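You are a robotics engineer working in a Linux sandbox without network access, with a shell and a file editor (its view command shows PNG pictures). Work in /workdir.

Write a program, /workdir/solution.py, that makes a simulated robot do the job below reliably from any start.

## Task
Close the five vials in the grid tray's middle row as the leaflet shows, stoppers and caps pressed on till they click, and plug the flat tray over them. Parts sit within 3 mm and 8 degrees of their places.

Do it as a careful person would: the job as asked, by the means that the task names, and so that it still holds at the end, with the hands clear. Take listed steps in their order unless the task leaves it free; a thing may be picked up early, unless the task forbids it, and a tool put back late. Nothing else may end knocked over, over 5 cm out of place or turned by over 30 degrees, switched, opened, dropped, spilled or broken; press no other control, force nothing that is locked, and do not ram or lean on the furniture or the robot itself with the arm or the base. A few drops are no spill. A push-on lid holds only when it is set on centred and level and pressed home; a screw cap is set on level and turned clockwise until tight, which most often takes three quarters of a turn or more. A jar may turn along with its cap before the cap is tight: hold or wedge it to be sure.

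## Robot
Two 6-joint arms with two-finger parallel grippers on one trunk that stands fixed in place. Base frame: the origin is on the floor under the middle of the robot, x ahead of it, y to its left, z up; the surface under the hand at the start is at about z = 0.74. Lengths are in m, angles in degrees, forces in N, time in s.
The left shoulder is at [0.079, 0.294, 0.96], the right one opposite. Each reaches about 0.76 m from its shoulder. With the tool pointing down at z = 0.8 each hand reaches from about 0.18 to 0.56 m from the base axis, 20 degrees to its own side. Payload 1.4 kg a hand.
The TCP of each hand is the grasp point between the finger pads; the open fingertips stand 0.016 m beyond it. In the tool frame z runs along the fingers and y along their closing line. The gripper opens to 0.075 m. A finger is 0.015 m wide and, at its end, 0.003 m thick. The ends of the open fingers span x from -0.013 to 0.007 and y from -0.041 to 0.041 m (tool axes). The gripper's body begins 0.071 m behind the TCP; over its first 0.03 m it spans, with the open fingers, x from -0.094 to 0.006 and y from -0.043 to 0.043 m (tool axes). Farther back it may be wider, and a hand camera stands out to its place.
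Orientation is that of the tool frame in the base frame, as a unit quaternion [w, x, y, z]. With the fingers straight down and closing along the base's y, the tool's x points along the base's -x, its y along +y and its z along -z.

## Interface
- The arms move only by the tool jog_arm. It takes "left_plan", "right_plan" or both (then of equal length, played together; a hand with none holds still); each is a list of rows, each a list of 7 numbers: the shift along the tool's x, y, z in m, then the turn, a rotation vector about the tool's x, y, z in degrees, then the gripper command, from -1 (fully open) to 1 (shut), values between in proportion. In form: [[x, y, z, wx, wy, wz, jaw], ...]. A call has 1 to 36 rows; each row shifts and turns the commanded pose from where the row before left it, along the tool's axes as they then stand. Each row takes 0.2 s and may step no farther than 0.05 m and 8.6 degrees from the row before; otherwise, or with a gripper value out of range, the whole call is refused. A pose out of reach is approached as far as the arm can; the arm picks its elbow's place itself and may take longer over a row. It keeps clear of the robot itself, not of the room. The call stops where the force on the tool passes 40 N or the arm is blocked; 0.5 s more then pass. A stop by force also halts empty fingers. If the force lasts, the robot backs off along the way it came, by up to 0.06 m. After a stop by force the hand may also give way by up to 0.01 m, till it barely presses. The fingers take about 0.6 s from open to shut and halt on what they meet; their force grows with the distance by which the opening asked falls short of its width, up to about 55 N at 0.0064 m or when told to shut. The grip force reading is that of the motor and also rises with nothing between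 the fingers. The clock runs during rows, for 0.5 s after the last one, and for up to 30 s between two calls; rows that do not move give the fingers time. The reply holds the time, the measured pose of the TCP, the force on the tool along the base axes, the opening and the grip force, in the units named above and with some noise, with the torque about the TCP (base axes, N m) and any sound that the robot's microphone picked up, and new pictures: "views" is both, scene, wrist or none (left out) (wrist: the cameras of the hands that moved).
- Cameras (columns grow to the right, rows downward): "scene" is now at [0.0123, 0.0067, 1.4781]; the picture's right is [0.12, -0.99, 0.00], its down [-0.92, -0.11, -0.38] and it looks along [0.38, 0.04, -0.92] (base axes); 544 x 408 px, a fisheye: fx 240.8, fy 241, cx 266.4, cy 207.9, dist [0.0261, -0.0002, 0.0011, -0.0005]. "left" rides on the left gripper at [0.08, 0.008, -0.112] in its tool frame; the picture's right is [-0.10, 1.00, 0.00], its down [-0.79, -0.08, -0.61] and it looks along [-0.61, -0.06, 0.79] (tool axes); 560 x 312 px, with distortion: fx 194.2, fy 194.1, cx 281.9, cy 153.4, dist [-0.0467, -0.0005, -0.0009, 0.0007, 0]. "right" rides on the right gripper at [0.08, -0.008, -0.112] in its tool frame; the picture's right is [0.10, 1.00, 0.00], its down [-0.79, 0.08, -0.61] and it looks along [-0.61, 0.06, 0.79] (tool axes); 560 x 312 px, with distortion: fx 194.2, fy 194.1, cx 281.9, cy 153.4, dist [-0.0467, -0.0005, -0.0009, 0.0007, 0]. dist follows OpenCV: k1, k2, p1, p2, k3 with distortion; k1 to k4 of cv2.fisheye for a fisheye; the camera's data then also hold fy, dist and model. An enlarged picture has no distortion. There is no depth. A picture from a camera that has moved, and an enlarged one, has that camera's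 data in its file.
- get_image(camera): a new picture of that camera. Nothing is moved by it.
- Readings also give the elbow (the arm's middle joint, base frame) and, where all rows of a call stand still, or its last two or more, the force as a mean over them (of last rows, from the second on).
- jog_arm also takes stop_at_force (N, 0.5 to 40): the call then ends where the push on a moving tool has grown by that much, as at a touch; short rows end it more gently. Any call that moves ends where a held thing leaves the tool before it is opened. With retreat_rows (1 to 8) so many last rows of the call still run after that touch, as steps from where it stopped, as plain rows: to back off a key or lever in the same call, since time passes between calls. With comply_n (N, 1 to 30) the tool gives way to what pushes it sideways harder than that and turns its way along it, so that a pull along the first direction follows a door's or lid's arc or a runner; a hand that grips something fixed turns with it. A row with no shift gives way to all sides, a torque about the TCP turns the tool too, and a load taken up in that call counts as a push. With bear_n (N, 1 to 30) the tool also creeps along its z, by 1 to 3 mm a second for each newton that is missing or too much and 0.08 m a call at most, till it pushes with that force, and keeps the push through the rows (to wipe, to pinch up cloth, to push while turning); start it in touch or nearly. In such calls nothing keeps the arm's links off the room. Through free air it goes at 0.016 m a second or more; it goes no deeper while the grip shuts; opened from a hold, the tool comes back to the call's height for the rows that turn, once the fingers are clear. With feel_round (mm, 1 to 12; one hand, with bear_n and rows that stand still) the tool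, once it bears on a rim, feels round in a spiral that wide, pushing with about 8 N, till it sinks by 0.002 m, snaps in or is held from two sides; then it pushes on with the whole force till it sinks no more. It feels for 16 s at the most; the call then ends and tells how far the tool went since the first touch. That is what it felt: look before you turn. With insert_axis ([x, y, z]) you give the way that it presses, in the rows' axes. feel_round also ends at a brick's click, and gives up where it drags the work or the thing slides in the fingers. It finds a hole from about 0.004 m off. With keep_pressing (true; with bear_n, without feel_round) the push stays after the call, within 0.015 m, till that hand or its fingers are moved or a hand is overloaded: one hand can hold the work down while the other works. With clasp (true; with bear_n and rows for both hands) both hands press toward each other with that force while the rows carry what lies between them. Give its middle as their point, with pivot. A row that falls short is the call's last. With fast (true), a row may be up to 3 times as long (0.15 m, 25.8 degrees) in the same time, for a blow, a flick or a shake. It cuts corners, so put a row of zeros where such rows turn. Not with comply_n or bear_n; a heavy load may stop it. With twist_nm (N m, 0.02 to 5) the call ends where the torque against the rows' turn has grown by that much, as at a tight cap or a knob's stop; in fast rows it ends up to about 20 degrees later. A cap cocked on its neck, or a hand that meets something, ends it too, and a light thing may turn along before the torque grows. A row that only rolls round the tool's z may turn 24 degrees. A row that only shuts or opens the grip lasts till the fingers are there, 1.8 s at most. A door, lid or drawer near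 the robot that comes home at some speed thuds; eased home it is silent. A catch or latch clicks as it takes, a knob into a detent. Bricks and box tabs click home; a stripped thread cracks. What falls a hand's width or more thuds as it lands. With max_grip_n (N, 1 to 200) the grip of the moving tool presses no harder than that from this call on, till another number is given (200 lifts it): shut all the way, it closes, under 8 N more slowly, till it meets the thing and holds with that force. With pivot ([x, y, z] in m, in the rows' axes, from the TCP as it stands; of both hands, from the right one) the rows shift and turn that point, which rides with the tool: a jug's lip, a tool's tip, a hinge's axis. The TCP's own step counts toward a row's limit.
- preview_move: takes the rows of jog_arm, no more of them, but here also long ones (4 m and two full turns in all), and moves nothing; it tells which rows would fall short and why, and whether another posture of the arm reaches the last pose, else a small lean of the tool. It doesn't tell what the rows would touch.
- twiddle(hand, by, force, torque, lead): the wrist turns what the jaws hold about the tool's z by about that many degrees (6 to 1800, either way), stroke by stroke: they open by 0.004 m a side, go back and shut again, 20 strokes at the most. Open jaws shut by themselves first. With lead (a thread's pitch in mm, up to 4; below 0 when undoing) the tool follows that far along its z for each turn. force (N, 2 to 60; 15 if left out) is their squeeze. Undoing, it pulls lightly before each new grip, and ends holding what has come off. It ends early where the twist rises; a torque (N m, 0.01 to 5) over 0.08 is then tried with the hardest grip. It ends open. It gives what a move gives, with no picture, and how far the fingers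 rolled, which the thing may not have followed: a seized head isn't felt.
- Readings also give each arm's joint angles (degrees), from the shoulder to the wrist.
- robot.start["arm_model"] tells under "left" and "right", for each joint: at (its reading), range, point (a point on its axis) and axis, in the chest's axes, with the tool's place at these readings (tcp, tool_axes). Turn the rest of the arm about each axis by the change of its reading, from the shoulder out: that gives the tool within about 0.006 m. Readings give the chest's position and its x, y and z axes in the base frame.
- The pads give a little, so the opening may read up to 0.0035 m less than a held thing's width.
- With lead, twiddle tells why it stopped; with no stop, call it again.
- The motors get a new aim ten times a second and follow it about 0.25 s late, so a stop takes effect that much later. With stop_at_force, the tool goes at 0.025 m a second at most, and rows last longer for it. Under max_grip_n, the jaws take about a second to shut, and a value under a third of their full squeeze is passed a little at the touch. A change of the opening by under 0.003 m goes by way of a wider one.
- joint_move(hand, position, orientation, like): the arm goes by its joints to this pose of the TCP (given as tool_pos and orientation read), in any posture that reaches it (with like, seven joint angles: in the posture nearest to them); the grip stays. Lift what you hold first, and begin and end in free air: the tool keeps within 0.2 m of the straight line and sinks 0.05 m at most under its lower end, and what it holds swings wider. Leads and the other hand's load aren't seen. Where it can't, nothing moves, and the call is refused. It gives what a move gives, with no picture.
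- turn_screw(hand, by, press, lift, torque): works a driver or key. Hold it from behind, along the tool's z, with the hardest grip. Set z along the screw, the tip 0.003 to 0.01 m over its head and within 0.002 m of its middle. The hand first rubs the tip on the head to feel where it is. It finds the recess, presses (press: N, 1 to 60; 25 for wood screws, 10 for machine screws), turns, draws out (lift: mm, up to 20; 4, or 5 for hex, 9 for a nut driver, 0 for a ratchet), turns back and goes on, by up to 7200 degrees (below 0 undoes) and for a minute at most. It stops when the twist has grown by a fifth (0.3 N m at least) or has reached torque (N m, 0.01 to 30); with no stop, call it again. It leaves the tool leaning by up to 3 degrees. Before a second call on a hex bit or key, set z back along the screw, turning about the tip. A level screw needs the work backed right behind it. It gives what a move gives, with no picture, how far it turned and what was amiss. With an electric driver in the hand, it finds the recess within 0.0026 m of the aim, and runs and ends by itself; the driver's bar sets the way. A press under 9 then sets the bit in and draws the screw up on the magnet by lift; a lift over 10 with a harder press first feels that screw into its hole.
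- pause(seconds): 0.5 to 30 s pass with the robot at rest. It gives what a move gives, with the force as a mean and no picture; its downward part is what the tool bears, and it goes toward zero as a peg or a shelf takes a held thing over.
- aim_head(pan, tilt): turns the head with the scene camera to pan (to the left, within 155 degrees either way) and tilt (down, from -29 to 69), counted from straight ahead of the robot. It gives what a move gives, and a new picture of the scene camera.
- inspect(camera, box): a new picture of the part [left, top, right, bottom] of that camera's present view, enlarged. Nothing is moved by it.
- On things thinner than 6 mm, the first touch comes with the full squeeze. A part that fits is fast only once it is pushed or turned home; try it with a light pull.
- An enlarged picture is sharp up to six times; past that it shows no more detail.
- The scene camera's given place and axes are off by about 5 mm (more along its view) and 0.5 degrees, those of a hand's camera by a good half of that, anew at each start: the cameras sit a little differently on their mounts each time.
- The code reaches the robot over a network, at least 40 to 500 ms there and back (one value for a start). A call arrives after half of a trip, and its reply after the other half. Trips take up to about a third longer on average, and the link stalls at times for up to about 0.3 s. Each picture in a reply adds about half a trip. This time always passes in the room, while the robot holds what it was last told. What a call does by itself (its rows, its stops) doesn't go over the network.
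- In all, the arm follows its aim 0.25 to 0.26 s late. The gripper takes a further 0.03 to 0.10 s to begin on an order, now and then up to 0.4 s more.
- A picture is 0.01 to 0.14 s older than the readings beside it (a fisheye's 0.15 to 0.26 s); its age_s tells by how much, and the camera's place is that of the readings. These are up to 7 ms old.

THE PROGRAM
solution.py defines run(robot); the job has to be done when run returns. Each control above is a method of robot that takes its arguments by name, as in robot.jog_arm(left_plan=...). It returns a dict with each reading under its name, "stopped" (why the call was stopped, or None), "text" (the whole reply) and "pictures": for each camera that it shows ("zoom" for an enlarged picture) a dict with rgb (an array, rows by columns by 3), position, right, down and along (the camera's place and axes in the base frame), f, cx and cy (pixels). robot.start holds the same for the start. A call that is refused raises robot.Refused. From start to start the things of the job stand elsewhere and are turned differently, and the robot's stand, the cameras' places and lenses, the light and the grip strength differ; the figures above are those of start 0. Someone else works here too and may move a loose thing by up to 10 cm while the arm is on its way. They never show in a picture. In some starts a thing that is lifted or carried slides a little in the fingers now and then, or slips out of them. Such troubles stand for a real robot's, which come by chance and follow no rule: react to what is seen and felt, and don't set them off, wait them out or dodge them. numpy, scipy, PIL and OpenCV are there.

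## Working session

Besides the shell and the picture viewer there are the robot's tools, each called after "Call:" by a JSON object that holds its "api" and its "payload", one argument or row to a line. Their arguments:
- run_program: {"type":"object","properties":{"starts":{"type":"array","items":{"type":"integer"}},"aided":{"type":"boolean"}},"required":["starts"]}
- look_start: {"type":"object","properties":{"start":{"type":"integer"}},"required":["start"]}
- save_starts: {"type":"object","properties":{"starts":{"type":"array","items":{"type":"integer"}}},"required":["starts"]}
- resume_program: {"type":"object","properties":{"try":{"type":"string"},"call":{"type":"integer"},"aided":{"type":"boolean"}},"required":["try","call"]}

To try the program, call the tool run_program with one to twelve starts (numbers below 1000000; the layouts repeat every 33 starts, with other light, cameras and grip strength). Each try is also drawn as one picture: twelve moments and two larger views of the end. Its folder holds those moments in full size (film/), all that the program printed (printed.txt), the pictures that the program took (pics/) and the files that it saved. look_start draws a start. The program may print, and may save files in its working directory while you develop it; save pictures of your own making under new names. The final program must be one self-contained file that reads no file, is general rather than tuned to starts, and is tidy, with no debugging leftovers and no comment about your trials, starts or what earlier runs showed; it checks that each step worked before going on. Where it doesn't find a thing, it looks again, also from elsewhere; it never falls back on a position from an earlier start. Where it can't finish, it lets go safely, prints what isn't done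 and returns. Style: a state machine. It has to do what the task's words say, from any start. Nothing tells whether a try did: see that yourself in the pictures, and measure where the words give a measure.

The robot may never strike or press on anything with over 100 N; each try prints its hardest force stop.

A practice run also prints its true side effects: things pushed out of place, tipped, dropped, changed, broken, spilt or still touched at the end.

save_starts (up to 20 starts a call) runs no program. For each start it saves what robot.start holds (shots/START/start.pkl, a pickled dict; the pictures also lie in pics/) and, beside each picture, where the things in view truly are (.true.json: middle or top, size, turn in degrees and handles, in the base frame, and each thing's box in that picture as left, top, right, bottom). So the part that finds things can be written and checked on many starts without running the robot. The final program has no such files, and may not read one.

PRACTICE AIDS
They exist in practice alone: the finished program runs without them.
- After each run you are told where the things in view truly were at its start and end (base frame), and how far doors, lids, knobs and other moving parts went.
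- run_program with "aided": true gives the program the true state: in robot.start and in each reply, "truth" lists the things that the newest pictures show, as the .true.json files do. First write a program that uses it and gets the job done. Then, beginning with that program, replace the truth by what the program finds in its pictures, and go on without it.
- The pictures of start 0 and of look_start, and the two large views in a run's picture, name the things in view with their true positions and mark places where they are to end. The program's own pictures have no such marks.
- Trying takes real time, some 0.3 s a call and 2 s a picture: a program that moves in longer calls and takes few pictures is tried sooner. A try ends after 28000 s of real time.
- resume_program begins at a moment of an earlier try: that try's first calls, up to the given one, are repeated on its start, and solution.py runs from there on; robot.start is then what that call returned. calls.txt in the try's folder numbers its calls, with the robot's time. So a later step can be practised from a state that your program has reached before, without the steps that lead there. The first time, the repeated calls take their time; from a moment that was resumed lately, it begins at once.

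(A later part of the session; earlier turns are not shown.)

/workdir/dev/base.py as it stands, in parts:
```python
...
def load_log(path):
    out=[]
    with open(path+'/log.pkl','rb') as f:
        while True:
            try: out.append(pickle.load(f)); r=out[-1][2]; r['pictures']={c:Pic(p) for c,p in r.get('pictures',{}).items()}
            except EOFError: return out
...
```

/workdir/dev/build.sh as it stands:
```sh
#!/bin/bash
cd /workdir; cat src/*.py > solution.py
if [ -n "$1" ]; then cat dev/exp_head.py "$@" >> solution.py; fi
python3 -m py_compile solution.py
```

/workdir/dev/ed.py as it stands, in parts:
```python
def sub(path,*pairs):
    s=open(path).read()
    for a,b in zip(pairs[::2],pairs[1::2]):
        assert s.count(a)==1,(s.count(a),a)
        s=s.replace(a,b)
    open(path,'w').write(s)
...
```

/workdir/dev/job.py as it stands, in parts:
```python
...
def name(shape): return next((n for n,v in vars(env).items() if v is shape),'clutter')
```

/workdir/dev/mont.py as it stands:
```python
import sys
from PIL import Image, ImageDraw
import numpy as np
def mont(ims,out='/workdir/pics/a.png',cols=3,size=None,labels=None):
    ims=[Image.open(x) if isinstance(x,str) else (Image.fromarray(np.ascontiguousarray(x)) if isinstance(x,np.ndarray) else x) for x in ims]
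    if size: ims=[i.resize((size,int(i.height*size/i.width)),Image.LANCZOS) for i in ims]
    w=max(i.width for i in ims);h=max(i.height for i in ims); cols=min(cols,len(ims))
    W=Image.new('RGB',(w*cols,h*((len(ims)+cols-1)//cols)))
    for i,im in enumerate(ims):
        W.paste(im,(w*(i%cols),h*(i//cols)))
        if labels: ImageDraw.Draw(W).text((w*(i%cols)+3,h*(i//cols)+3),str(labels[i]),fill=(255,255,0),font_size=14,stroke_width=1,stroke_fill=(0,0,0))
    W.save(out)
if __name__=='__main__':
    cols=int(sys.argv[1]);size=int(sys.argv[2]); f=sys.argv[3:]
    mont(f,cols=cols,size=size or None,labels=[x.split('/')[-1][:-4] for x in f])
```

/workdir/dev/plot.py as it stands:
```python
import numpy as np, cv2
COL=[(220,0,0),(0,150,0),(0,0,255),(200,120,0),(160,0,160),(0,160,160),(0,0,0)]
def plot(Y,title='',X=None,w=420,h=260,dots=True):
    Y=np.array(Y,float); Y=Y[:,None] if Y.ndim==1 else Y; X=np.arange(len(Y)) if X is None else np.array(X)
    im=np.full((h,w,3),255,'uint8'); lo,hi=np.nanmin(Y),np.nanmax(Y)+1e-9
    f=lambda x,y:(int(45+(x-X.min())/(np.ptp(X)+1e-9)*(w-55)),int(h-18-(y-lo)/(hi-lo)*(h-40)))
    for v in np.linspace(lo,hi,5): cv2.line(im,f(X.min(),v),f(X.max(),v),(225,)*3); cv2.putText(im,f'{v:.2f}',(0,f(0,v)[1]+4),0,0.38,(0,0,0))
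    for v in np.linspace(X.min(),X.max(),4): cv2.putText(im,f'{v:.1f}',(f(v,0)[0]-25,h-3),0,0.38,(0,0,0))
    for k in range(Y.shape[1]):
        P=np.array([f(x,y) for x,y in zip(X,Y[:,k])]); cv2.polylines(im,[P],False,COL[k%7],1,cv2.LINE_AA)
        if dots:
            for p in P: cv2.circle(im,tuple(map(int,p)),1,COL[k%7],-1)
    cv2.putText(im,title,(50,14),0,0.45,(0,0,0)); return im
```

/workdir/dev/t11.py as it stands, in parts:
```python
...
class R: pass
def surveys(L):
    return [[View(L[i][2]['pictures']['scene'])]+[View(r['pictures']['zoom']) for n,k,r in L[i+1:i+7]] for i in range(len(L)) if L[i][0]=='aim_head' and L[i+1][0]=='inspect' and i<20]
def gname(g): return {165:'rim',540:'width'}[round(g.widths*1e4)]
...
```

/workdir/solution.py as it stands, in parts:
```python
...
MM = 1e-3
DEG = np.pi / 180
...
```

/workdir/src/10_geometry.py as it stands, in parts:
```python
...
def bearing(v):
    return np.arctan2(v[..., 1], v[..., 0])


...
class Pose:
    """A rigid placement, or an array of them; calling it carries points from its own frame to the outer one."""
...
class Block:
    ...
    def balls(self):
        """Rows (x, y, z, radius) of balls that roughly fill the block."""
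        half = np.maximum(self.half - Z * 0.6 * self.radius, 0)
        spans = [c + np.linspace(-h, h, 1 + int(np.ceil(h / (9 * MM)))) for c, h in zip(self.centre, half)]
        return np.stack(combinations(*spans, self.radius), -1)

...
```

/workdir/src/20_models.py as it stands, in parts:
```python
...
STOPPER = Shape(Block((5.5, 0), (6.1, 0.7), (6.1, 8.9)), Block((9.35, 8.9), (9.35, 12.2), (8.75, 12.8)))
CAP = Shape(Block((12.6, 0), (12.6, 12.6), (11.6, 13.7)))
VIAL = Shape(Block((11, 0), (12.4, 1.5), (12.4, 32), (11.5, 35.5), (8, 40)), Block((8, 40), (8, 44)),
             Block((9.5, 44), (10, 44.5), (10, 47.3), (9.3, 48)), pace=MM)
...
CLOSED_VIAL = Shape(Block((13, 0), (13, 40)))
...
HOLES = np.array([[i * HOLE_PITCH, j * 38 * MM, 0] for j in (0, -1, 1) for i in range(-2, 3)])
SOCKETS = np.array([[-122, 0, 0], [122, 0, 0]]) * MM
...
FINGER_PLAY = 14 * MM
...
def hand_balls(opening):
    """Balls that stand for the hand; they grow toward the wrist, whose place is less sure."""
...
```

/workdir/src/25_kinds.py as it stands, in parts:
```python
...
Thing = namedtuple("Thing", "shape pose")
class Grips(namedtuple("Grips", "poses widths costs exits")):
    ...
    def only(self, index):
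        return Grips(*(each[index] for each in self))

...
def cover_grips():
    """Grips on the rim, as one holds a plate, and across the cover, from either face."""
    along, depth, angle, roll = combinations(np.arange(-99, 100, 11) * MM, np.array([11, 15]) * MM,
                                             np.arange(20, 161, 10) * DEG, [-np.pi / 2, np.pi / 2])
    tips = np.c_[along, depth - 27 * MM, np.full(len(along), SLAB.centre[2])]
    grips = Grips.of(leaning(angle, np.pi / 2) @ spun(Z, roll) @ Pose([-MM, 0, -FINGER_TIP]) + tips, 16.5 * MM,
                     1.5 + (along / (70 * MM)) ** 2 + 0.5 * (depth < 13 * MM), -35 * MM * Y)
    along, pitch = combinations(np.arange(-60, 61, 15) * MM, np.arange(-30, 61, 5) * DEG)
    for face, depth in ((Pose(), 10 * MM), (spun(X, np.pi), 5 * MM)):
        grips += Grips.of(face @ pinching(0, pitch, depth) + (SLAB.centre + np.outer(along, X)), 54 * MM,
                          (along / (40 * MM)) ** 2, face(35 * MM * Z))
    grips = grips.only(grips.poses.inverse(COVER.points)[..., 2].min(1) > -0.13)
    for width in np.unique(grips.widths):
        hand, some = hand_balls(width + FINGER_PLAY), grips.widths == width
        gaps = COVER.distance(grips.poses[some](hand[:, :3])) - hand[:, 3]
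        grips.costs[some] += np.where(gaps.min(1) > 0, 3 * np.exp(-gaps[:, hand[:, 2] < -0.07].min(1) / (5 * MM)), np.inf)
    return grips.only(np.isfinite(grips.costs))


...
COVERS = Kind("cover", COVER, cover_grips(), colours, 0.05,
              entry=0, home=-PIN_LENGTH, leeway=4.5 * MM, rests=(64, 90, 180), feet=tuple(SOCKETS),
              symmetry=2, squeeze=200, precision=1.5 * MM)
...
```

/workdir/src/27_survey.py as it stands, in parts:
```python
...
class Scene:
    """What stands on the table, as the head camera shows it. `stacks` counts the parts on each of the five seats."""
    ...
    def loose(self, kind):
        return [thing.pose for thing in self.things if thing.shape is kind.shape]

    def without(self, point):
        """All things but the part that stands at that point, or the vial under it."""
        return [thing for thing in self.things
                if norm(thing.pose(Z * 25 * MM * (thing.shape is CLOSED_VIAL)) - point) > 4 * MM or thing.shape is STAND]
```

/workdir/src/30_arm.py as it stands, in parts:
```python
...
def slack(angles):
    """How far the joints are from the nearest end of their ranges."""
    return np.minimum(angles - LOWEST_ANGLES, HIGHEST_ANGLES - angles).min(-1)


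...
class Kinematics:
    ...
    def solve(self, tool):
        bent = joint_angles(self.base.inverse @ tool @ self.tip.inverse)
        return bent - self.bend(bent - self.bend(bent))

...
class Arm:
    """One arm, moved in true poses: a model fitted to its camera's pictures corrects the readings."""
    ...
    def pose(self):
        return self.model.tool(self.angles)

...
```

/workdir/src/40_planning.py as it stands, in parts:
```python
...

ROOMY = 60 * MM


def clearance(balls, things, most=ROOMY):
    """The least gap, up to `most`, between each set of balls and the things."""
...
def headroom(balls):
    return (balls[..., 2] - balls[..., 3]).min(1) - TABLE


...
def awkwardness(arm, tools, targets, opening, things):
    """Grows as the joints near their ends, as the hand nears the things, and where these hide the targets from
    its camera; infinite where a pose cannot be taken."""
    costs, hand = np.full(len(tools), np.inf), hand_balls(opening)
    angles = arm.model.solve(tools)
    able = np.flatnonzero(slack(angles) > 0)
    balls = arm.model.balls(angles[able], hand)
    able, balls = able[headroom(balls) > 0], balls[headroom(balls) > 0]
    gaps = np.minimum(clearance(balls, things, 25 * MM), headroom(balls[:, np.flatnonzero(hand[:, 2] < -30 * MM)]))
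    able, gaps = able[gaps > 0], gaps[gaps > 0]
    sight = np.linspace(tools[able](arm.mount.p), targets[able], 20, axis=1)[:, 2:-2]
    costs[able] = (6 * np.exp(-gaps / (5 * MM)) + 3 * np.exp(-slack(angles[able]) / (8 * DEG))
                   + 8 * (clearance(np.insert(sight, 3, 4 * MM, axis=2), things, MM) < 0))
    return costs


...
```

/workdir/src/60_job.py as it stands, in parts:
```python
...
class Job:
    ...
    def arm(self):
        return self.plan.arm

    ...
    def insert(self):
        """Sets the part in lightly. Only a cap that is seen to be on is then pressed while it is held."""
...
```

```bash
cd /workdir && cat src/60_job*
```

```text
# ---------------------------------------------------------------- the job, as a state machine

State = Enum("State", "SURVEY CHOOSE CALIBRATE PICK HAND_OVER CARRY ALIGN INSERT PRESS CHECK SET_DOWN RECOVER FINISH DONE")


class Job:
    """Each state is the method of its name, which returns the next state. A Trouble leads to RECOVER."""
    PATIENCE = 8
    # Where to try again, in mm, along the camera's line of sight and across it.
    TRIAL_OFFSETS = ((-0.5, 0), (-0.5, 0), (-1.6, 0), (0.7, 0), (-0.5, 1.2), (-0.5, -1.2), (-2.8, 0), (1.8, 0))

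    def __init__(self, robot):
        self.robot, self.head, self.random = robot, Head(robot), np.random.default_rng(1)
        self.arms = [Arm(robot, side) for side in ("left", "right")]
        self.stacks, self.covered = np.zeros(5, int), False
        self.scene, self.plan = None, NO_PLAN
        self.held = None              # the part's pose in the tool's frame
        self.tray = None              # the grid tray's pose, as last seen
        self.home = None              # the part's final pose in the grid tray's frame
        self.unchecked = False        # a part has been let go in its seat, and not yet looked at
        self.attempts = self.troubles = self.regrips = 0

    def run(self, state=State.SURVEY):
        while state is not State.DONE:
            try:
                state = getattr(self, state.name.lower())()
            except (Trouble, self.robot.Refused) as trouble:
                print(f"{state.name.lower()}: {trouble}")
                self.troubles += 1
                state = State.RECOVER if self.troubles <= self.PATIENCE + 3 else State.FINISH

    @property
    def kind(self):
        return (*SMALL_PARTS, COVERS)[self.stacks.min()]

    @property
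    def arm(self):
        return self.plan.arm

    @property
    def things(self):
        return self.scene.things if self.scene else [Thing(TRUNK, Pose())]

    @property
    def planner(self):
        seats = [2] if self.kind is COVERS else np.flatnonzero(self.stacks == self.stacks.min())
        return Planner(self.scene, self.kind, seats, self.arms, self.troubles, self.regrips)

    @property
    def onward(self):
        """The state that takes the held part where the plan has it go."""
        return {ON_TABLE: State.SET_DOWN, IN_THE_AIR: State.HAND_OVER}.get(self.plan.place, State.CARRY)

    @property
    def true_grip(self):
        return self.plan.grip._replace(poses=self.held.inverse)

    @property
    def load(self):
        return placed(self.held, self.kind.shape.balls)

    @property
    def seat(self):
        return self.tray @ self.home

    @property
    def trial_offset(self):
        sight = spun(Z, bearing(self.seat.p - self.arm.pose(self.arm.mount.p)))
        return sight(np.r_[self.TRIAL_OFFSETS[self.attempts], 0] * MM)

    def tool_over_seat(self, height):
        """The tool's pose that has the held part's foot at that height over the tray."""
        return self.seat @ self.held.inverse + Z * (height - self.kind.home)

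    def around(self, arm):
        """All that may be in that arm's way."""
        return self.things + [other.body(other.pose, other.opening, self.load if self.holds(other) else NO_LOAD)
                              for other in self.arms if other is not arm]

    def holds(self, arm):
        return self.held is not None and arm is self.arm

    def adopt(self, plan):
        self.plan, self.tray = plan, self.scene.tray
        self.home = self.tray.inverse @ plan.target
        self.attempts, plan.arm.snapped = 0, False

    def park(self):
        for arm in sorted(self.arms, key=self.holds):
            if self.holds(arm):
                self.bring(parking_pose(arm, self.things, self.load))
            elif norm(arm.pose.p - arm.park.p) > 0.04:
                travel(arm, arm.park, self.around(arm))

    def bring(self, tool):
        travel(self.arm, tool, self.things, self.load)
        self.check_grip()

    def check_grip(self):
        if self.arm.opening < 2 * MM:
            self.held = None
            raise Trouble(f"the {self.kind.name} has slipped out of the fingers")

    def sight_work(self):
        """Finds the grid tray and the held part; the cover is too large for the hand's own camera."""
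        arm = self.arm
        self.check_grip()
        if self.kind is COVERS:
            view = self.head.look_over(self.tray)
            arm.hide_in(view)
            self.held = sight_held_cover(view, arm.pose, self.plan.grip.poses.inverse)
            view.hide(COVER, arm.pose @ self.held)
            self.tray = follow_tray(view, self.tray)
        else:
            self.tray = sight_tray(arm.look(), self.tray)
            self.held = sight_held(arm, self.kind, self.held)

    def release(self):
        self.scene.things.append(Thing(self.kind.shape, self.arm.pose @ self.held))
        self.held = None
        let_go(self.arm, self.kind, self.plan.grip)

    def survey(self):
        self.park()
        self.scene = Scene(self.head.overview(), self.stacks)
        if self.kind is COVERS:
            self.head.register(self.scene.tray)
        return State.CHOOSE if all(arm.calibrated for arm in self.arms) else State.CALIBRATE

    def choose(self):
        if self.held is not None:
            self.adopt(self.planner.put_away(self.arm, self.true_grip))
            return State.SET_DOWN
        if self.troubles > self.PATIENCE:
            return State.FINISH
        if not self.scene.loose(self.kind):
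            raise Trouble(f"no {self.kind.name} is to be seen")
        self.adopt(self.planner.fetch(self.scene.loose(self.kind)))
        return State.PICK

    def calibrate(self):
        """Looks at the grid tray from postures that differ widely, and fits the arm's model to what is seen."""
        arm, tray = next(arm for arm in self.arms if not arm.calibrated), self.scene.tray
        arm.asked_opening = FULLY_OPEN
        arm.sightings, visited, mounted = [], [], False
        while len(arm.sightings) < 7 and len(visited) < 12:
            margin = 55 * MM if len(arm.sightings) < 3 else 35 * MM
            options = lookouts(arm, tray(HOLES), self.things, margin, self.random)
            novelty = norm(options[:, None] - visited).min(1) if visited else -norm(options - options.mean(0))
            visited.append(options[novelty.argmax()])
            travel(arm, arm.model.tool(visited[-1]), self.things, margin=margin, rest=5)
            mounted = mounted or arm.find_mount()
            match = find_tray(arm.look(), tray.p, 0.05, [0.05] * 3 + [0.1] * 3)
            if mounted and match:
                arm.learn(tray, match.pose)
        self.survey()
        if len(arm.sightings) < 5 or norm(self.scene.tray(SOCKETS) - tray(SOCKETS)).max() > 3 * MM:
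            raise Trouble(f"the {arm.side} hand has too few views of the grid tray where it now is")
        arm.calibrated = True
        return State.CHOOSE if arm is self.arms[-1] else State.CALIBRATE

    def pick(self):
        self.held = grasp(self.kind, self.plan, self.things)
        self.scene.things = self.scene.without(self.plan.part.p)
        self.arm.nudge(Z * 20 * MM, rest=0)
        return self.onward

    def hand_over(self):
        """Holds the cover out, and lets go of it once the other hand has it."""
        giver, grip = self.arm, self.plan.grip
        self.bring(self.plan.target @ self.held.inverse)
        self.held = sight_held(giver, self.kind, self.held)
        giver.settle(self.plan.target @ self.held.inverse, 5 * MM, turn_within=2 * DEG)
        plan = self.planner.take_over(giver, self.true_grip)
        self.held = grasp(self.kind, plan, self.around(plan.arm))
        self.adopt(plan)
        let_go(giver, self.kind, grip)
        travel(giver, giver.park, self.around(giver))
        self.regrips += 1
        return self.onward

    def carry(self):
        self.bring(self.tool_over_seat(55 * MM))
        self.sight_work()
        if norm(self.seat.p - self.plan.target.p) > 15 * MM:
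            raise Trouble("the grid tray has been moved")
        return State.ALIGN

    def align(self):
        arm, kind = self.arm, self.kind
        arm.slide(self.tool_over_seat(kind.entry + 9 * MM), rest=3)
        self.sight_work()
        if self.attempts == len(self.TRIAL_OFFSETS):
            raise Trouble(f"the {kind.name} does not go home")
        if norm(self.held.inverse.step_to(self.plan.grip.poses)[3:]) > 14 * DEG or not is_held(arm, self.plan.grip):
            raise Trouble(f"the {kind.name} has turned in the fingers")
        above = self.tool_over_seat(kind.entry + 6 * MM) + self.trial_offset
        arm.settle(above, np.array([0.8, 0.8, 2.5]) * MM, self.held.p, 7, min(1.2 * DEG, 1.2 * MM / kind.shape.size))
        self.sight_work()
        return State.INSERT

    def insert(self):
        """Sets the part in lightly. Only a cap that is seen to be on is then pressed while it is held."""
        arm, kind = self.arm, self.kind
        goal = self.tool_over_seat(kind.home) + self.trial_offset
        lower(arm, goal, self.held.p, kind.entry - kind.home + MM, LIGHT_PUSH + 0.6 * self.attempts)
        if kind is COVERS:
            work_in(arm, goal, self.held.p)
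        self.sight_work()
        part = self.seat.inverse @ arm.pose @ self.held
        inside = part(kind.feet)[:, 2].max() < kind.leeway and part.tilt < 7 * DEG
        if inside and kind is CAPS:
            lower(arm, arm.pose, self.held.p, np.inf, 14)
        if not (arm.snapped or inside and kind is not CAPS):
            arm.relax()
            self.attempts += 1
            return State.ALIGN
        self.unchecked, self.attempts = True, 0
        self.release()
        return State.PRESS if kind.clicks and not arm.snapped else State.CHECK

    def press(self):
        """Presses on the part's middle with the fingertips."""
        arm, kind = self.arm, self.kind
        arm.asked_opening = 4 * MM
        tip, top = FINGER_TIP * Z + finger_flare(0) * X, Z * kind.shape.height
        travel(arm, pressing_pose(arm, tip, self.seat(top + 20 * MM * Z), self.things), self.things, rest=3)
        if kind is not COVERS:
            self.tray = sight_tray(arm.look(), self.tray)
        touching = arm.pose + (self.seat(top) - arm.pose(tip))
        arm.slide(touching + 10 * MM * Z)
        arm.settle(touching + 10 * MM * Z, np.array([1, 1, 3]) * MM, tip)
        self.attempts += 1
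        lower(arm, touching, tip, 5 * MM, 6 + 4 * self.attempts)
        arm.relax()
        arm.nudge(10 * MM * Z, rest=0)
        arm.asked_opening = 40 * MM
        arm.nudge(20 * MM * Z, rest=2)
        return State.CHECK

    def distance_from_home(self):
        """How far the part that was let go lies from its place, or None if it is not to be seen there."""
        if self.kind is COVERS:
            self.park()
            view = self.head.look_over(self.tray)
            cover = sight_cover(view, self.seat, self.seat.p, Z, [2 * MM, 0.03, 2 * MM, 0.1, 0.01, 0.1])
            view.hide(COVER, cover)
            self.tray = follow_tray(view, self.tray)
            return norm(cover(SOCKETS + SLAB.centre) - self.seat(SOCKETS + SLAB.centre)).max()
        for step in np.array([[0, 0, 0], [0, 0, 25], [-15, 0, 20]]) * MM:
            self.arm.nudge(step)
            self.tray = sight_tray(self.arm.look(), self.tray)
            miss = sight_seated(self.arm, self.kind, self.seat)
            if miss is not None:
                return miss
        return None

    def check(self):
        """Counts the part once it has clicked or is seen to be home; what is seen to be off is pressed again first."""
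        snapped, miss = self.arm.snapped, self.distance_from_home()
        home = miss is not None and miss < 3 * MM
        if miss is not None and not (home and snapped >= self.kind.clicks) and self.attempts < 3:
            return State.PRESS
        self.unchecked = False
        if not (snapped or home):
            raise Trouble(f"the {self.kind.name} is not in its seat")
        if self.kind is COVERS:
            self.covered = True
            return State.FINISH
        self.stacks[self.plan.place] += 1
        self.troubles = self.regrips = 0
        return State.SURVEY

    def set_down(self):
        arm = self.arm
        self.bring(self.plan.target @ self.held.inverse + 40 * MM * Z)
        self.held = sight_held(arm, self.kind, self.held)
        self.bring(self.plan.target @ self.held.inverse + 20 * MM * Z)
        points = self.held(self.kind.shape.points)
        touching = arm.pose + Z * (TABLE - arm.pose(points)[:, 2].min())
        arm.settle(touching + 12 * MM * Z, 3 * MM)
        lower(arm, touching, np.zeros(3), 5 * MM, LIGHT_PUSH)
        self.release()
        self.regrips += 1
        return State.SURVEY

    def recover(self):
        """Takes the load off the hand and lifts it out of whatever it is in."""
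        arm = self.arm
        if arm and arm.pose.p[2] < TABLE + 0.12:
            arm.relax()
            arm.nudge(30 * MM * Z)
        return State.CHECK if self.unchecked else State.SURVEY

    def finish(self):
        self.park()
        print(self.stacks)
        return State.DONE


def run(robot):
    Job(robot).run()
```

```bash
cd /workdir && for f in dev/trace.py dev/c3.py dev/smoke.py dev/env.py dev/job.py dev/t11.py dev/ed.py dev/show.py dev/exp_head.py; do echo "## $f"; cat $f; done
```

```text
## dev/trace.py
import time as _t
_J=[None]; _R=[None]; _C={}; _T=[]
def _truth(name,near):
    r=_R[0].last_truth or []
    c=[t for t in r if t['name'].endswith(name)]
    return min(c,key=lambda t:norm(np.array(t['centre'])-near),default=None)
_me=match_edges; _M=[]
def match_edges(view,image,outline,guess,*a,**k):
    m=_me(view,image,outline,guess,*a,**k); f=sys._getframe(1)
    _M.append((view,outline,guess,m,view.pose,np.packbits(view.clear))); del _M[:-30]
    return m
def _sight(name):
    f=globals()[name]
    def g(*a,**k):
        _M.clear(); who=sys._getframe(1); r=None
        while who.f_code.co_name.upper() not in State.__members__ and who.f_back: who=who.f_back
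        try: r=f(*a,**k); return r
        finally:
            if _M:
                view,outline,guess,m,cam,clear=max(_M,key=lambda e:e[3].merit); _M.clear()
                guess=next(x for x in a if isinstance(x,Pose)); guess=a[0].pose@guess if name=='sight_held' else guess; d=guess.step_to(m.pose); t=''
                if name=='sight_cover' and (t:=_truth('cover tray',guess.p)): t=(m.pose(COVER.centre)-t['centre'])*1e3,t.get('tilt'),'%.1f'%wrap(bearing(m.pose.R[:,0])/DEG-t['yaw'],180)
                print(f'    #{_R[0].n} {name.split("_")[1]}',d[:3]*1e3,d[3:]/DEG,'tilt %.1f'%(m.pose.tilt/DEG),round(m.share,2),m.count,*(t or ()))
                tool=view.tool or Pose(); eye=m.pose.inverse(cam.p)
                _R[0].note('match',dict(n=_R[0].n,cam=(cam.p,cam.R),tool=(tool.p,tool.R),guess=(guess.p,guess.R),pose=(m.pose.p,m.pose.R),share=m.share,who=who.f_code.co_name,fn=name,kind=_J[0].kind.name,pts=m.pose(drawn(view,outline,m.pose)[0]),clear=clear,tray=_J[0].tray and (_J[0].tray.p,_J[0].tray.R)))
    globals()[name]=g
for _n in ('sight_tray','sight_resting','sight_held','sight_seated','sight_cover','follow_tray'): _sight(_n)
def _wrap(name):
    f=getattr(Job,name)
    def g(self,*a,**k):
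        print(f'#{_R[0].n} t={max(x.reply["t"] for x in self.arms):.0f} {name.upper()} {self.kind.name} {self.stacks}',flush=True)
        if name in ('survey','choose','pick','hand_over','align','recover','carry','set_down','press'): _save(self,f'job_{_R[0].n}_{name}.pkl')
        _C[name]=_C.get(name,0)+1
        try: r=f(self,*a,**k)
        except Trouble as t: _T.append(f'#{_R[0].n} {name}: {t}'); raise
        if name in ('choose','hand_over') and self.plan.arm:
            p=self.plan; print('   plan',p.arm.side,'seat',p.place,'cost %.1f'%p.cost,'part',p.part.p*1e3,'tilt %.0f'%(p.part.tilt/DEG),'slant %.0f'%(180-p.grip.poses.tilt/DEG),p.grip.poses.p*1e3,(p.arm.model.solve(p.part@p.grip.poses)/DEG).round(),(p.arm.model.solve(p.target@p.grip.poses)/DEG).round())
        if name=='survey': print('   seen',[len(self.scene.loose(k)) for k in (*SMALL_PARTS,COVERS)],'tray',self.scene.tray.p*1e3,'%.1f'%(bearing(self.scene.tray.R[:,0])/DEG))
        if name=='calibrate': print('   errors',self.arm.model.errors[:11]/DEG,self.arm.model.errors[17:20]*1e3,'mount',(self.arm.mount.p-self.arm.given_mount.p)*1e3)
        return r
    setattr(Job,name,g)
for _s in State:
    if _s is not State.DONE: _wrap(_s.name.lower())
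_learn=Arm.learn
def _l(self,p,q):
    before=norm(q.p-p.p); f=self.pose.inverse@q; _learn(self,p,q); print('   learn %.1f %.1f'%(before*1e3,norm((self.pose@f).p-p.p)*1e3))
Arm.learn=_l
_lower=lower
def lower(arm,goal,point,*a,**k):
    target=goal(point)
    n=arm.drive; out=[]; R0=arm.pose; F=spun(Z,bearing(target-arm.pose(arm.mount.p))).R
    def nn(legs,*a,**k):
        tag='W' if len(legs)>1 else 'P' if norm(arm.aim.step_to(legs[0][0])[3:5])>1e-6 else ''
        n(legs,*a,**k); d=(arm.pose(point)-target)@F*1e3; out.append(tag+'(%.1f %.1f %.1f|%.0f%s)'%(*d,arm.force[2],' '+arm.reply['heard'] if 'heard' in arm.reply else ''))
    arm.drive=nn
    try: return _lower(arm,goal,point,*a,**k)
    finally: del arm.drive; print('    lower',*out,'turn %.1f'%(norm(R0.step_to(arm.pose)[3:])/DEG),'w %.1f'%(arm.opening*1e3))
_SING={n:v for n,v in list(globals().items()) if isinstance(v,(Kind,Shape))}
def _save(job,path):
    import gzip
    class P(pickle.Pickler):
        def persistent_id(s,o):
            if o is _R[0]: return 'robot'
            if isinstance(o,TableMap): return ('map',{k:(v.astype('uint8') if k=='rgb' else v) for k,v in o.__dict__.items() if k in ('size','focal','centre','model','dist','pose','top','tool')})
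            if isinstance(o,(Kind,Shape)): return next((n for n,v in _SING.items() if v is o),None)
            if isinstance(o,type) and globals().get(o.__name__) is o: return o.__name__
    with gzip.open(path,'wb',1) as f: P(f).dump(job)
def _load(path):
    import gzip
    class U(pickle.Unpickler):
        def persistent_load(s,i):
            if isinstance(i,tuple): m=TableMap.__new__(TableMap); m.__dict__.update(i[1]); return m
            return _R[0] if i=='robot' else globals()[i]
    with gzip.open(path,'rb') as f: return U(f).load()
def setup(job): return State.SURVEY
RESUME=None
def run(robot):
    _R[0]=robot=Rec(robot)
    if RESUME:
        import glob; run_,n,name=RESUME; _J[0]=_load(f'/workdir/runs/{run_}/job_{n}_{name}.pkl'); setup(_J[0]); st=State[name.upper()]
    else: _J[0]=Job(robot); st=setup(_J[0])
    _J[0].run(st); print(' '*3000+'\nEND',_J[0].stacks,_J[0].covered,{k:v for k,v in _C.items() if k in ('pick','hand_over','insert','press','set_down')},*_T[:8],sep='; ')
## dev/c3.py
def setup(job): job.stacks[:]=3; return State.SURVEY
## dev/smoke.py
"""replays a logged run's replies into the built solution till the calls differ"""
import runpy,sys,os,tempfile,numpy as np
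sys.path.insert(0,'/workdir/dev')
from base import load_log
L=load_log('/workdir/runs/'+(sys.argv[1] if len(sys.argv)>1 else '016_start4')); N=int(sys.argv[2]) if len(sys.argv)>2 else 60
os.chdir(tempfile.mkdtemp())
class Stop(BaseException): pass
class R:
    start=L[0][2]; i=0
    class Refused(Exception): pass
    def __getattr__(s,n):
        def f(**k):
            s.i+=1
            while s.i<len(L) and L[s.i][0]!=n: s.i+=1
            if s.i>=min(N,len(L)): raise Stop
            r=dict(L[s.i][2]); r['pictures']={c:{**p,'rgb':p['rgb']} for c,p in r['pictures'].items()}; return r
        return f
g=runpy.run_path('/workdir/solution.py')
try: g['run'](R())
except Stop: print('smoke ok')
G=g['run'].__globals__
if '_load' in G:
    import glob; j=G['_load'](sorted(glob.glob('job_*'),key=os.path.getmtime)[-1]); print(j.arms[0].give(np.zeros(3),np.array([0,0,-1.5]))*1e3, os.popen('du -sh .').read())
## dev/env.py
import sys,glob; sys.path.insert(0,'/workdir/dev')
import os; os.chdir("/workdir"); os.path.exists("pics/a.png") and os.remove("pics/a.png")
from base import load_log,quat_R
from mont import mont
from plot import plot
for _f in sorted(glob.glob('/workdir/src/*.py')): exec(compile(open(_f).read(),_f,'exec'))
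np.set_printoptions(suppress=True,precision=int(os.environ.get("P",1)),linewidth=200)
def draw(v,pts,col=(255,0,0),im=None,k=1):
    if im is None: im=cv2.resize(v.rgb.astype('uint8'),None,fx=k,fy=k,interpolation=cv2.INTER_CUBIC)
    for p in (v.project(pts)+.5)*k-.5:
        if abs(p).max()<1e4: cv2.circle(im,(int(round(p[0])),int(round(p[1]))),1,col,-1)
    return im
def extra(r):
    return [l for l in r['text'].split('\n') if not l.startswith(('t:','left_','right_','chest','head pan')) and 'allow a turn' not in l and 'times; it has' not in l]
from base import load_notes
def matches(run,**o):
    L=load_log('runs/'+run)
    for w,d in load_notes('runs/'+run):
        if w!='match' or any(d[k] not in o[k].split(',') for k in o): continue
        v=View(list(L[d['n']][2]['pictures'].values())[0],Pose(*d['cam'])); v.tool=Pose(*d['tool'])
        v.clear=np.unpackbits(d['clear'])[:v.clear.size].reshape(v.clear.shape)
        yield v,Pose(*d['guess']),Pose(*d['pose']),d
## dev/job.py
"""load(run,n,state): a pickled job, with the current src"""
from env import *
import env,gzip,pickle
class _R: pass
def load(run,n,state):
    class U(pickle.Unpickler):
        def persistent_load(s,i):
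            if isinstance(i,tuple): m=TableMap.__new__(TableMap); m.__dict__.update(i[1]); return m
            return _R if i=='robot' else getattr(env,i)
    with gzip.open(f'runs/{run}/job_{n}_{state}.pkl','rb') as f: return U(f).load()
def name(shape): return next((n for n,v in vars(env).items() if v is shape),'clutter')
## dev/t11.py
"""offline planner: t11.py s|c|cu RUNS  (s: all small parts from the first survey; c: the cover; u: put upside down)"""
from env import *
import time,pickle
from multiprocessing import Pool
class R: pass
def surveys(L):
    return [[View(L[i][2]['pictures']['scene'])]+[View(r['pictures']['zoom']) for n,k,r in L[i+1:i+7]] for i in range(len(L)) if L[i][0]=='aim_head' and L[i+1][0]=='inspect' and i<20]
def gname(g): return {165:'rim',540:'width'}[round(g.widths*1e4)]
def one(run):
    L=load_log('runs/'+run.split('/')[-1]); R.start=L[0][2]; o=[]
    S=Scene(surveys(L)[0],np.zeros(5)); A=[Arm(R,h) for h in ('left','right')]
    o.append(f'{run.split("/")[-1]} tray {S.tray.p[:2]*1e3}')
    for kind in SMALL_PARTS:
        seats=list(range(5)); out=[]; t0=time.time(); n=0
        while seats and 's' in sys.argv[1] and n<4:
            p=Planner(S,kind,seats,A,0,n).fetch(S.loose(kind))
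            out.append(f'{p.arm.side[0]}{p.place}:{p.cost:.1f}/{180-p.grip.poses.tilt/DEG:.0f}')
            S.things=S.without(p.part.p)
            if p.place==ON_TABLE: S.things.append(Thing(kind.shape,p.target)); n+=1
            else:
                seats.remove(p.place); n=0
                if kind is VIALS: S.things.append(Thing(CLOSED_VIAL,S.tray@Pose(HOLES[p.place])))
        S.things=[t for t in S.things if t.shape is not kind.shape]
        if out: o.append(' '.join(['   ',kind.name,*out,str(round(time.time()-t0,1))]))
    if 'c' in sys.argv[1]:
        S.things=[t for t in S.things if t.shape is not CLOSED_VIAL]+[Thing(CLOSED_VIAL,S.tray@Pose(h)) for h in HOLES[:5]]; p=NO_PLAN
        for i in range(4):
            t0=time.time(); P=Planner(S,COVERS,[2],A,0,i)
            try: p=P.take_over(p.arm,p.grip) if p.place==IN_THE_AIR else P.fetch(S.loose(COVERS))
            except Trouble: o.append('    NONE'); break
            S.things=S.without(p.part.p); a=p.arm; a.read=a.reading(a.model.solve(p.part@p.grip.poses+Z*.02))
            try: route=len(find_route(a,p.target@p.grip.poses+Z*.05*(p.place!=IN_THE_AIR),S.things,np.r_[hand_balls(p.grip.widths),placed(p.grip.poses.inverse,COVER.balls)],.022))
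            except Trouble as t: route=t
            q=lambda t:' '.join(str(int(x)) for x in p.arm.model.solve(t@p.grip.poses)/DEG)
            o.append(f'    {p.arm.side[0]} {p.cost:.1f} {p.part.tilt/DEG:.0f}->{p.target.tilt/DEG:.0f} {p.place} {gname(p.grip)} {p.grip.poses(Z*.012)[0]*1e3:.0f} [{q(p.part)}] [{q(p.target)}] {time.time()-t0:.0f}s {route}')
            if p.place==2: break
            if p.place==ON_TABLE: S.things+=[Thing(COVER,p.target)]
            a.read=a.reading(a.model.solve(p.target@p.grip.poses))
    return '\n'.join(o)
if __name__=='__main__':
    with Pool(2) as P:
        for r in P.imap(one,sys.argv[2:]): print(r,flush=True)
## dev/ed.py
def sub(path,*pairs):
    s=open(path).read()
    for a,b in zip(pairs[::2],pairs[1::2]):
        assert s.count(a)==1,(s.count(a),a)
        s=s.replace(a,b)
    open(path,'w').write(s)
def between(path,a,b,new):
    s=open(path).read(); i=s.index(a); j=s.index(b,i) if b else len(s)
    open(path,'w').write(s[:i]+new+s[j:])
## dev/show.py
"""show.py RUN filter(s): montage of logged matches. filters: kind=,who=,fn=,n=a-b ; cols=,size=,max="""
from env import *
from base import load_notes
run=sys.argv[1]; o=dict(a.split('=') for a in sys.argv[2:]); L=load_log('runs/'+run); ims=[];lab=[]
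for w,d in load_notes('runs/'+run):
    if w!='match' or any(d[k] not in o[k].split(',') for k in ('kind','who','fn') if k in o): continue
    if 'n' in o and not any(int(r.split('-')[0])<=d['n']<=int(r.split('-')[-1]) for r in o['n'].split(',')): continue
    v=View(list(L[d['n']][2]['pictures'].values())[0],Pose(*d['cam'])); im=v.rgb.astype('uint8')
    v.clear=np.unpackbits(d['clear'])[:v.clear.size].reshape(v.clear.shape); ok=v.shows(v.project(d['pts']))
    if 'raw' not in o: draw(v,d['pts'][ok],(255,0,0),im); draw(v,d['pts'][~ok],(255,255,0),im)
    ims.append(im); lab.append(f"{d['n']} {d['who']} {d['share']:.2f}")
m=int(o.get('max',16)); mont(ims[:m],cols=int(o.get('cols',4)),size=int(o.get('size',480)),labels=lab)
## dev/exp_head.py


import sys, pickle; sys.path.insert(0,'/workdir/dev')
from base import Rec
np.set_printoptions(suppress=True,precision=1,linewidth=200)
```

```bash
cd /workdir && ls runs | tr '\n' ' '; ls shots/8 shots/8/pics; ls runs/005_start8 runs/005_start8/pics | head -40; nproc
```

```text
002_start1 003_start1 004_start0 004_start3 005_start0 005_start1 005_start10 005_start14 005_start16 005_start2 005_start3 005_start4 005_start5 005_start7 005_start8 005_start9 006_start5 007_start1 007_start4 007_start5 007_start7 008_start7 009_start1 010_start4 011_start4 012_start4 013_start4 014_start7 015_start16 016_start2 016_start4 017_start0 017_start1 017_start10 017_start14 017_start16 017_start3 017_start5 017_start7 018_start0 018_start1 018_start10 018_start14 018_start16 018_start3 018_start5 018_start7 019_start1 019_start10 019_start14 019_start16 019_start3 019_start5 019_start7 020_start0 020_start1 020_start11 020_start13 020_start19 020_start6 021_start13 022_start0 022_start1 022_start16 022_start3 022_start6 022_start9 shots/8:
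pics
start.pkl

shots/8/pics:
000_left.json
000_left.png
000_left.true.json
000_right.json
000_right.png
000_right.true.json
000_scene.json
000_scene.png
000_scene.true.json
runs/005_start8:
calls.txt
film
film.png
log.pkl
pics
printed.txt
solution.py

runs/005_start8/pics:
000_left.json
000_left.png
000_right.json
000_right.png
000_scene.json
000_scene.png
002_scene.json
002_scene.png
003_zoom.json
003_zoom.png
004_zoom.json
004_zoom.png
005_zoom.json
005_zoom.png
006_zoom.json
006_zoom.png
007_zoom.json
007_zoom.png
008_zoom.json
008_zoom.png
009_zoom.json
009_zoom.png
2
```

```bash
cd /workdir && export OMP_NUM_THREADS=1 OPENBLAS_NUM_THREADS=1 && cat > dev/t27.py <<'EOF'
from env import *
sys.argv=['','c']
from t11 import surveys,R,gname
from job import name
L=load_log('runs/005_start8'); R.start=L[0][2]
vs=surveys(L)[0]
S=Scene(vs,np.zeros(5)); A=[Arm(R,h) for h in ('left','right')]
cov=S.loose(COVERS)[0]
print(cov.p*1e3,bearing(cov.R[:,0])/DEG,cov.tilt/DEG, cov(SOCKETS)*1e3)
things=[t for t in S.without(cov.p) if t.shape not in (VIAL,STOPPER,CAP)]+[Thing(CLOSED_VIAL,S.tray@Pose(h)) for h in HOLES[:5]]
for t in things: print(name(t.shape),t.pose.p*1e3,np.ptp(t.shape.points,axis=0)*1e3)
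g=COVERS.grips
for a in A:
  for tn in COVERS.turns:
    tools=cov@tn@g.poses
    ang=a.model.solve(tools); ok=np.flatnonzero((slack(ang)>0)&(g.widths>.03))
    for i in ok:
        b=a.model.balls(ang[i][None],hand_balls(g.widths[i]+FINGER_PLAY))
        gaps=[clearance(b,[t])[0] for t in things]
        print(a.side,gname(g.only(i)),g.poses[i](Z*.012)*1e3,'%.0f'%(180-tools[i].tilt/DEG),'slack %.0f'%(slack(ang[i])/DEG),'head %.1f'%(headroom(b)[0]*1e3),'%.1f'%(min(gaps)*1e3),name(things[np.argmin(gaps)].shape))
mont([S.map.rgb.astype('uint8')[::-1,::-1]],cols=1,size=1000)
EOF
python3 dev/t27.py | head -70
```

```text
[682.2 -99.8 809.6] 2.090849084099167 179.73390935645415 [[ 560.3 -104.2  810.2]
 [ 804.1  -95.3  809.1]]
TRUNK [0. 0. 0.] [ 270.  720. 1600.]
TRAY [610.1  76.5 768. ] [274. 128.  28.]
LEAFLET [699.3 165.9 740. ] [  4. 428. 305.]
STAND [ 594.8 -173.   740. ] [181.  81.  57.]
clutter [ 428.2 -447.3  740. ] [40.4 40.4 19.4]
clutter [ 428.  -376.5  740. ] [40.5 40.5 18.9]
clutter [ 504.3 -482.5  740. ] [40.3 40.3 19.1]
clutter [ 504.  -411.7  740. ] [40.7 40.7 18.7]
clutter [ 503.8 -340.9  740. ] [41.  41.  18.3]
clutter [ 575.6 -623.1  740. ] [133.2  68.2 131.3]
clutter [ 604.8 -360.5  740. ] [33.3 33.3 24.7]
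clutter [ 629.6 -462.4  740. ] [61.7 61.7 16. ]
clutter [ 668.4 -491.3  740. ] [27.5 27.5 16. ]
clutter [ 795.  -537.5  740. ] [199.5 219.5 217.5]
CLOSED_VIAL [610.5 -11.5 768. ] [26. 26. 40.]
CLOSED_VIAL [610.3  32.5 768. ] [26. 26. 40.]
CLOSED_VIAL [610.1  76.5 768. ] [26. 26. 40.]
CLOSED_VIAL [609.8 120.5 768. ] [26. 26. 40.]
CLOSED_VIAL [609.6 164.5 768. ] [26. 26. 40.]
right width [-59.6  -0.   58.9] 30 slack 17 head 2.3 -1.0 TRAY
right width [-59.2  -0.   58.6] 35 slack 29 head 2.3 -1.0 TRAY
right width [-58.8  -0.   58.4] 40 slack 39 head 2.3 -1.6 TRAY
right width [-58.6  -0.   58.2] 45 slack 47 head 2.3 -2.8 TRAY
right width [-58.4  -0.   58.1] 50 slack 54 head 2.2 -2.8 TRAY
right width [-58.6  -0.   58. ] 55 slack 54 head -3.7 -2.7 TRAY
right width [-58.8  -0.   57.9] 60 slack 53 head -17.6 -5.1 TRAY
right width [-44.6  -0.   58.9] 30 slack 3 head 2.2 -1.5 TRAY
right width [-44.2  -0.   58.6] 35 slack 21 head 2.2 -1.5 TRAY
right width [-43.8  -0.   58.4] 40 slack 32 head 2.2 -1.6 TRAY
right width [-43.6  -0.   58.2] 45 slack 41 head 2.2 -3.3 TRAY
right width [-43.4  -0.   58.1] 50 slack 48 head 2.2 -3.3 TRAY
right width [-43.6  -0.   58. ] 55 slack 52 head -3.8 -3.2 TRAY
right width [-43.8  -0.   57.9] 60 slack 52 head -17.6 -5.2 TRAY
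right width [-29.2  -0.   58.6] 35 slack 9 head 2.1 -1.9 TRAY
right width [-28.8  -0.   58.4] 40 slack 24 head 2.1 -1.9 TRAY
right width [-28.6  -0.   58.2] 45 slack 34 head 2.1 -3.6 TRAY
right width [-28.4  -0.   58.1] 50 slack 42 head 2.1 -3.7 TRAY
right width [-28.6  -0.   58. ] 55 slack 49 head -3.8 -3.7 TRAY
right width [-28.8  -0.   57.9] 60 slack 50 head -17.7 -5.3 TRAY
right width [-13.8  -0.   58.4] 40 slack 14 head 2.1 -2.4 TRAY
```

View /workdir/pics/a.png

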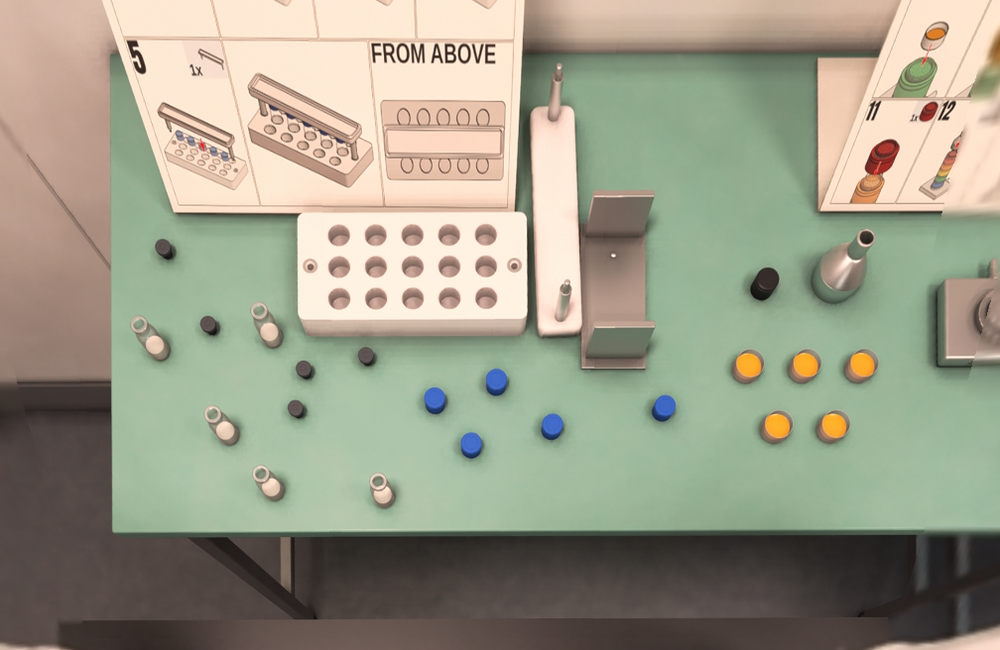

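```bash
cd /workdir && export OMP_NUM_THREADS=1 OPENBLAS_NUM_THREADS=1 && python3 - <<'EOF'
import sys; sys.path.insert(0,'dev')
from ed import *
sub('src/40_planning.py',
"    able, gaps = able[gaps > 0], gaps[gaps > 0]\n","    able, gaps = able[gaps > -GRAZE], gaps[gaps > -GRAZE]\n",
"(6 * np.exp(-gaps / (5 * MM)) + 3","(6 * np.exp(-gaps / (5 * MM)) + 12 * (gaps < 0) + 3",
"ROOMY = 60 * MM\n","ROOMY = 60 * MM\nGRAZE = 3 * MM\n")
sub('src/25_kinds.py',"np.arange(-60, 61, 15) * MM","np.arange(-75, 76, 15) * MM")
EOF
time python3 dev/t11.py c runs/005_start8 runs/005_start9 runs/005_start0 runs/005_start4 runs/005_start5 runs/005_start7; dev/build.sh dev/trace.py && python3 dev/smoke.py 019_start7 70 | tail -20
```

```text
005_start8 tray [610.1  76.5]
    r 19.2 180->161 air width -44 [21 63 -27 14 -12 15] [15 15 17 23 30 -9] 47s 32
    l 4.3 161->0 2 rim 68 [-20 37 17 -32 -36 -78] [-44 78 -16 -63 55 90] 1s 41
005_start9 tray [510.5 -90.6]
    r 8.1 165->173 air width -15 [-21 33 25 -1 2 -35] [48 35 -25 54 -10 39] 9s 34
    l 4.5 173->0 2 rim 66 [-3 30 39 -58 -57 -76] [-60 82 -27 -57 51 90] 1s 38
005_start0 tray [512.5 -28.9]
    r 8.2 179->128 air width -15 [-8 56 -18 25 3 -6] [19 13 38 -4 43 33] 19s 24
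    l 4.0 128->0 2 rim 67 [-26 33 -4 32 -27 -47] [-59 76 -10 -66 57 90] 1s 37
005_start4 tray [534.1  63.5]
    r 1.1 0->0 2 width -12 [8 24 41 -27 -7 6] [26 64 -42 41 44 -56] 0s 28
005_start5 tray [479.7  58.7]
    r 0.3 1->0 2 width 1 [10 25 28 0 -6 8] [35 54 -28 39 27 -47] 0s 28
005_start7 tray [528.7  76.5]
    r 0.6 1->0 2 width -12 [5 27 34 -23 -2 2] [29 58 -29 27 40 -45] 0s 31
#0 t=0 SURVEY vial [0 0 0 0 0]
   seen [5, 5, 5, 1] tray [528.6  76.4 768. ] 86.8
#9 t=10 CALIBRATE vial [0 0 0 0 0]
   learn 8.0 0.1
   learn 4.0 0.6
   learn 2.5 0.4
   learn 1.8 0.8
   learn 3.6 2.7
   learn 1.5 1.0
   learn 0.7 0.3
#25 t=76 SURVEY vial [0 0 0 0 0]
   seen [5, 5, 5, 1] tray [528.5  76.4 768. ] 86.8
real	0m52.933s
user	1m24.989s
sys	0m3.522s
Traceback (most recent call last):
  File "/workdir/dev/smoke.py", line 19, in <module>
    try: g['run'](R())
         ~~~~~~~~^^^^^
  File "/workdir/solution.py", line 1904, in run
    _J[0].run(st); print(' '*3000+'\nEND',_J[0].stacks,_J[0].covered,{k:v for k,v in _C.items() if k in ('pick','hand_over','insert','press','set_down')},*_T[:8],sep='; ')
    ~~~~~~~~~^^^^
  File "/workdir/solution.py", line 1541, in run
    state = getattr(self, state.name.lower())()
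  File "/workdir/solution.py", line 1861, in g
    if name=='calibrate': print('   errors',self.arm.model.errors[:11]/DEG,self.arm.model.errors[17:20]*1e3,'mount',(self.arm.mount.p-self.arm.given_mount.p)*1e3)
                                            ^^^^^^^^^^^^^^
AttributeError: 'NoneType' object has no attribute 'model'
```

```bash
cd /workdir && python3 - <<'EOF'
import sys; sys.path.insert(0,'dev')
from ed import *
sub('dev/trace.py',"if name=='calibrate': print('   errors',self.arm.model.errors[:11]/DEG,self.arm.model.errors[17:20]*1e3,'mount',(self.arm.mount.p-self.arm.given_mount.p)*1e3)",
"if name=='calibrate': A=[x for x in self.arms if x.calibrated][-1]; print('   errors',A.model.errors[:11]/DEG,A.model.errors[17:20]*1e3,'mount',(A.mount.p-A.given_mount.p)*1e3)")
EOF
dev/build.sh dev/trace.py dev/c3.py && python3 dev/smoke.py 022_start0 70 | tail -8
```

```text
#0 t=0 SURVEY cover [3 3 3 3 3]
    #10 tray [ 1.   0.2 -0.7] [-0.4 -0.5 -0.2] tilt 0.7 1.0 176
   seen [5, 5, 5, 1] tray [512.2 -29.  768. ] 88.4
#10 t=11 CALIBRATE cover [3 3 3 3 3]Traceback (most recent call last):
  File "/workdir/dev/smoke.py", line 19, in <module>
    try: g['run'](R())
         ~~~~~~~~^^^^^
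  File "/workdir/solution.py", line 1904, in run
    _J[0].run(st); print(' '*3000+'\nEND',_J[0].stacks,_J[0].covered,{k:v for k,v in _C.items() if k in ('pick','hand_over','insert','press','set_down')},*_T[:8],sep='; ')
    ~~~~~~~~~^^^^
  File "/workdir/solution.py", line 1541, in run
    state = getattr(self, state.name.lower())()
  File "/workdir/solution.py", line 1856, in g
    try: r=f(self,*a,**k)
           ~^^^^^^^^^^^^^
  File "/workdir/solution.py", line 1668, in calibrate
    match = find_tray(arm.look(), tray.p, 0.05, [0.05] * 3 + [0.1] * 3)
                      ~~~~~~~~^^
  File "/workdir/solution.py", line 1135, in look
    return self.as_view(self.robot.get_image(camera=self.side)["pictures"][self.side])
                        ~~~~~~~~~~~~~~~~~~~~~~~~~~~~~~~~~~~~~~~~~~~~~~~~~~^^^^^^^^^^^
KeyError: 'left'
```

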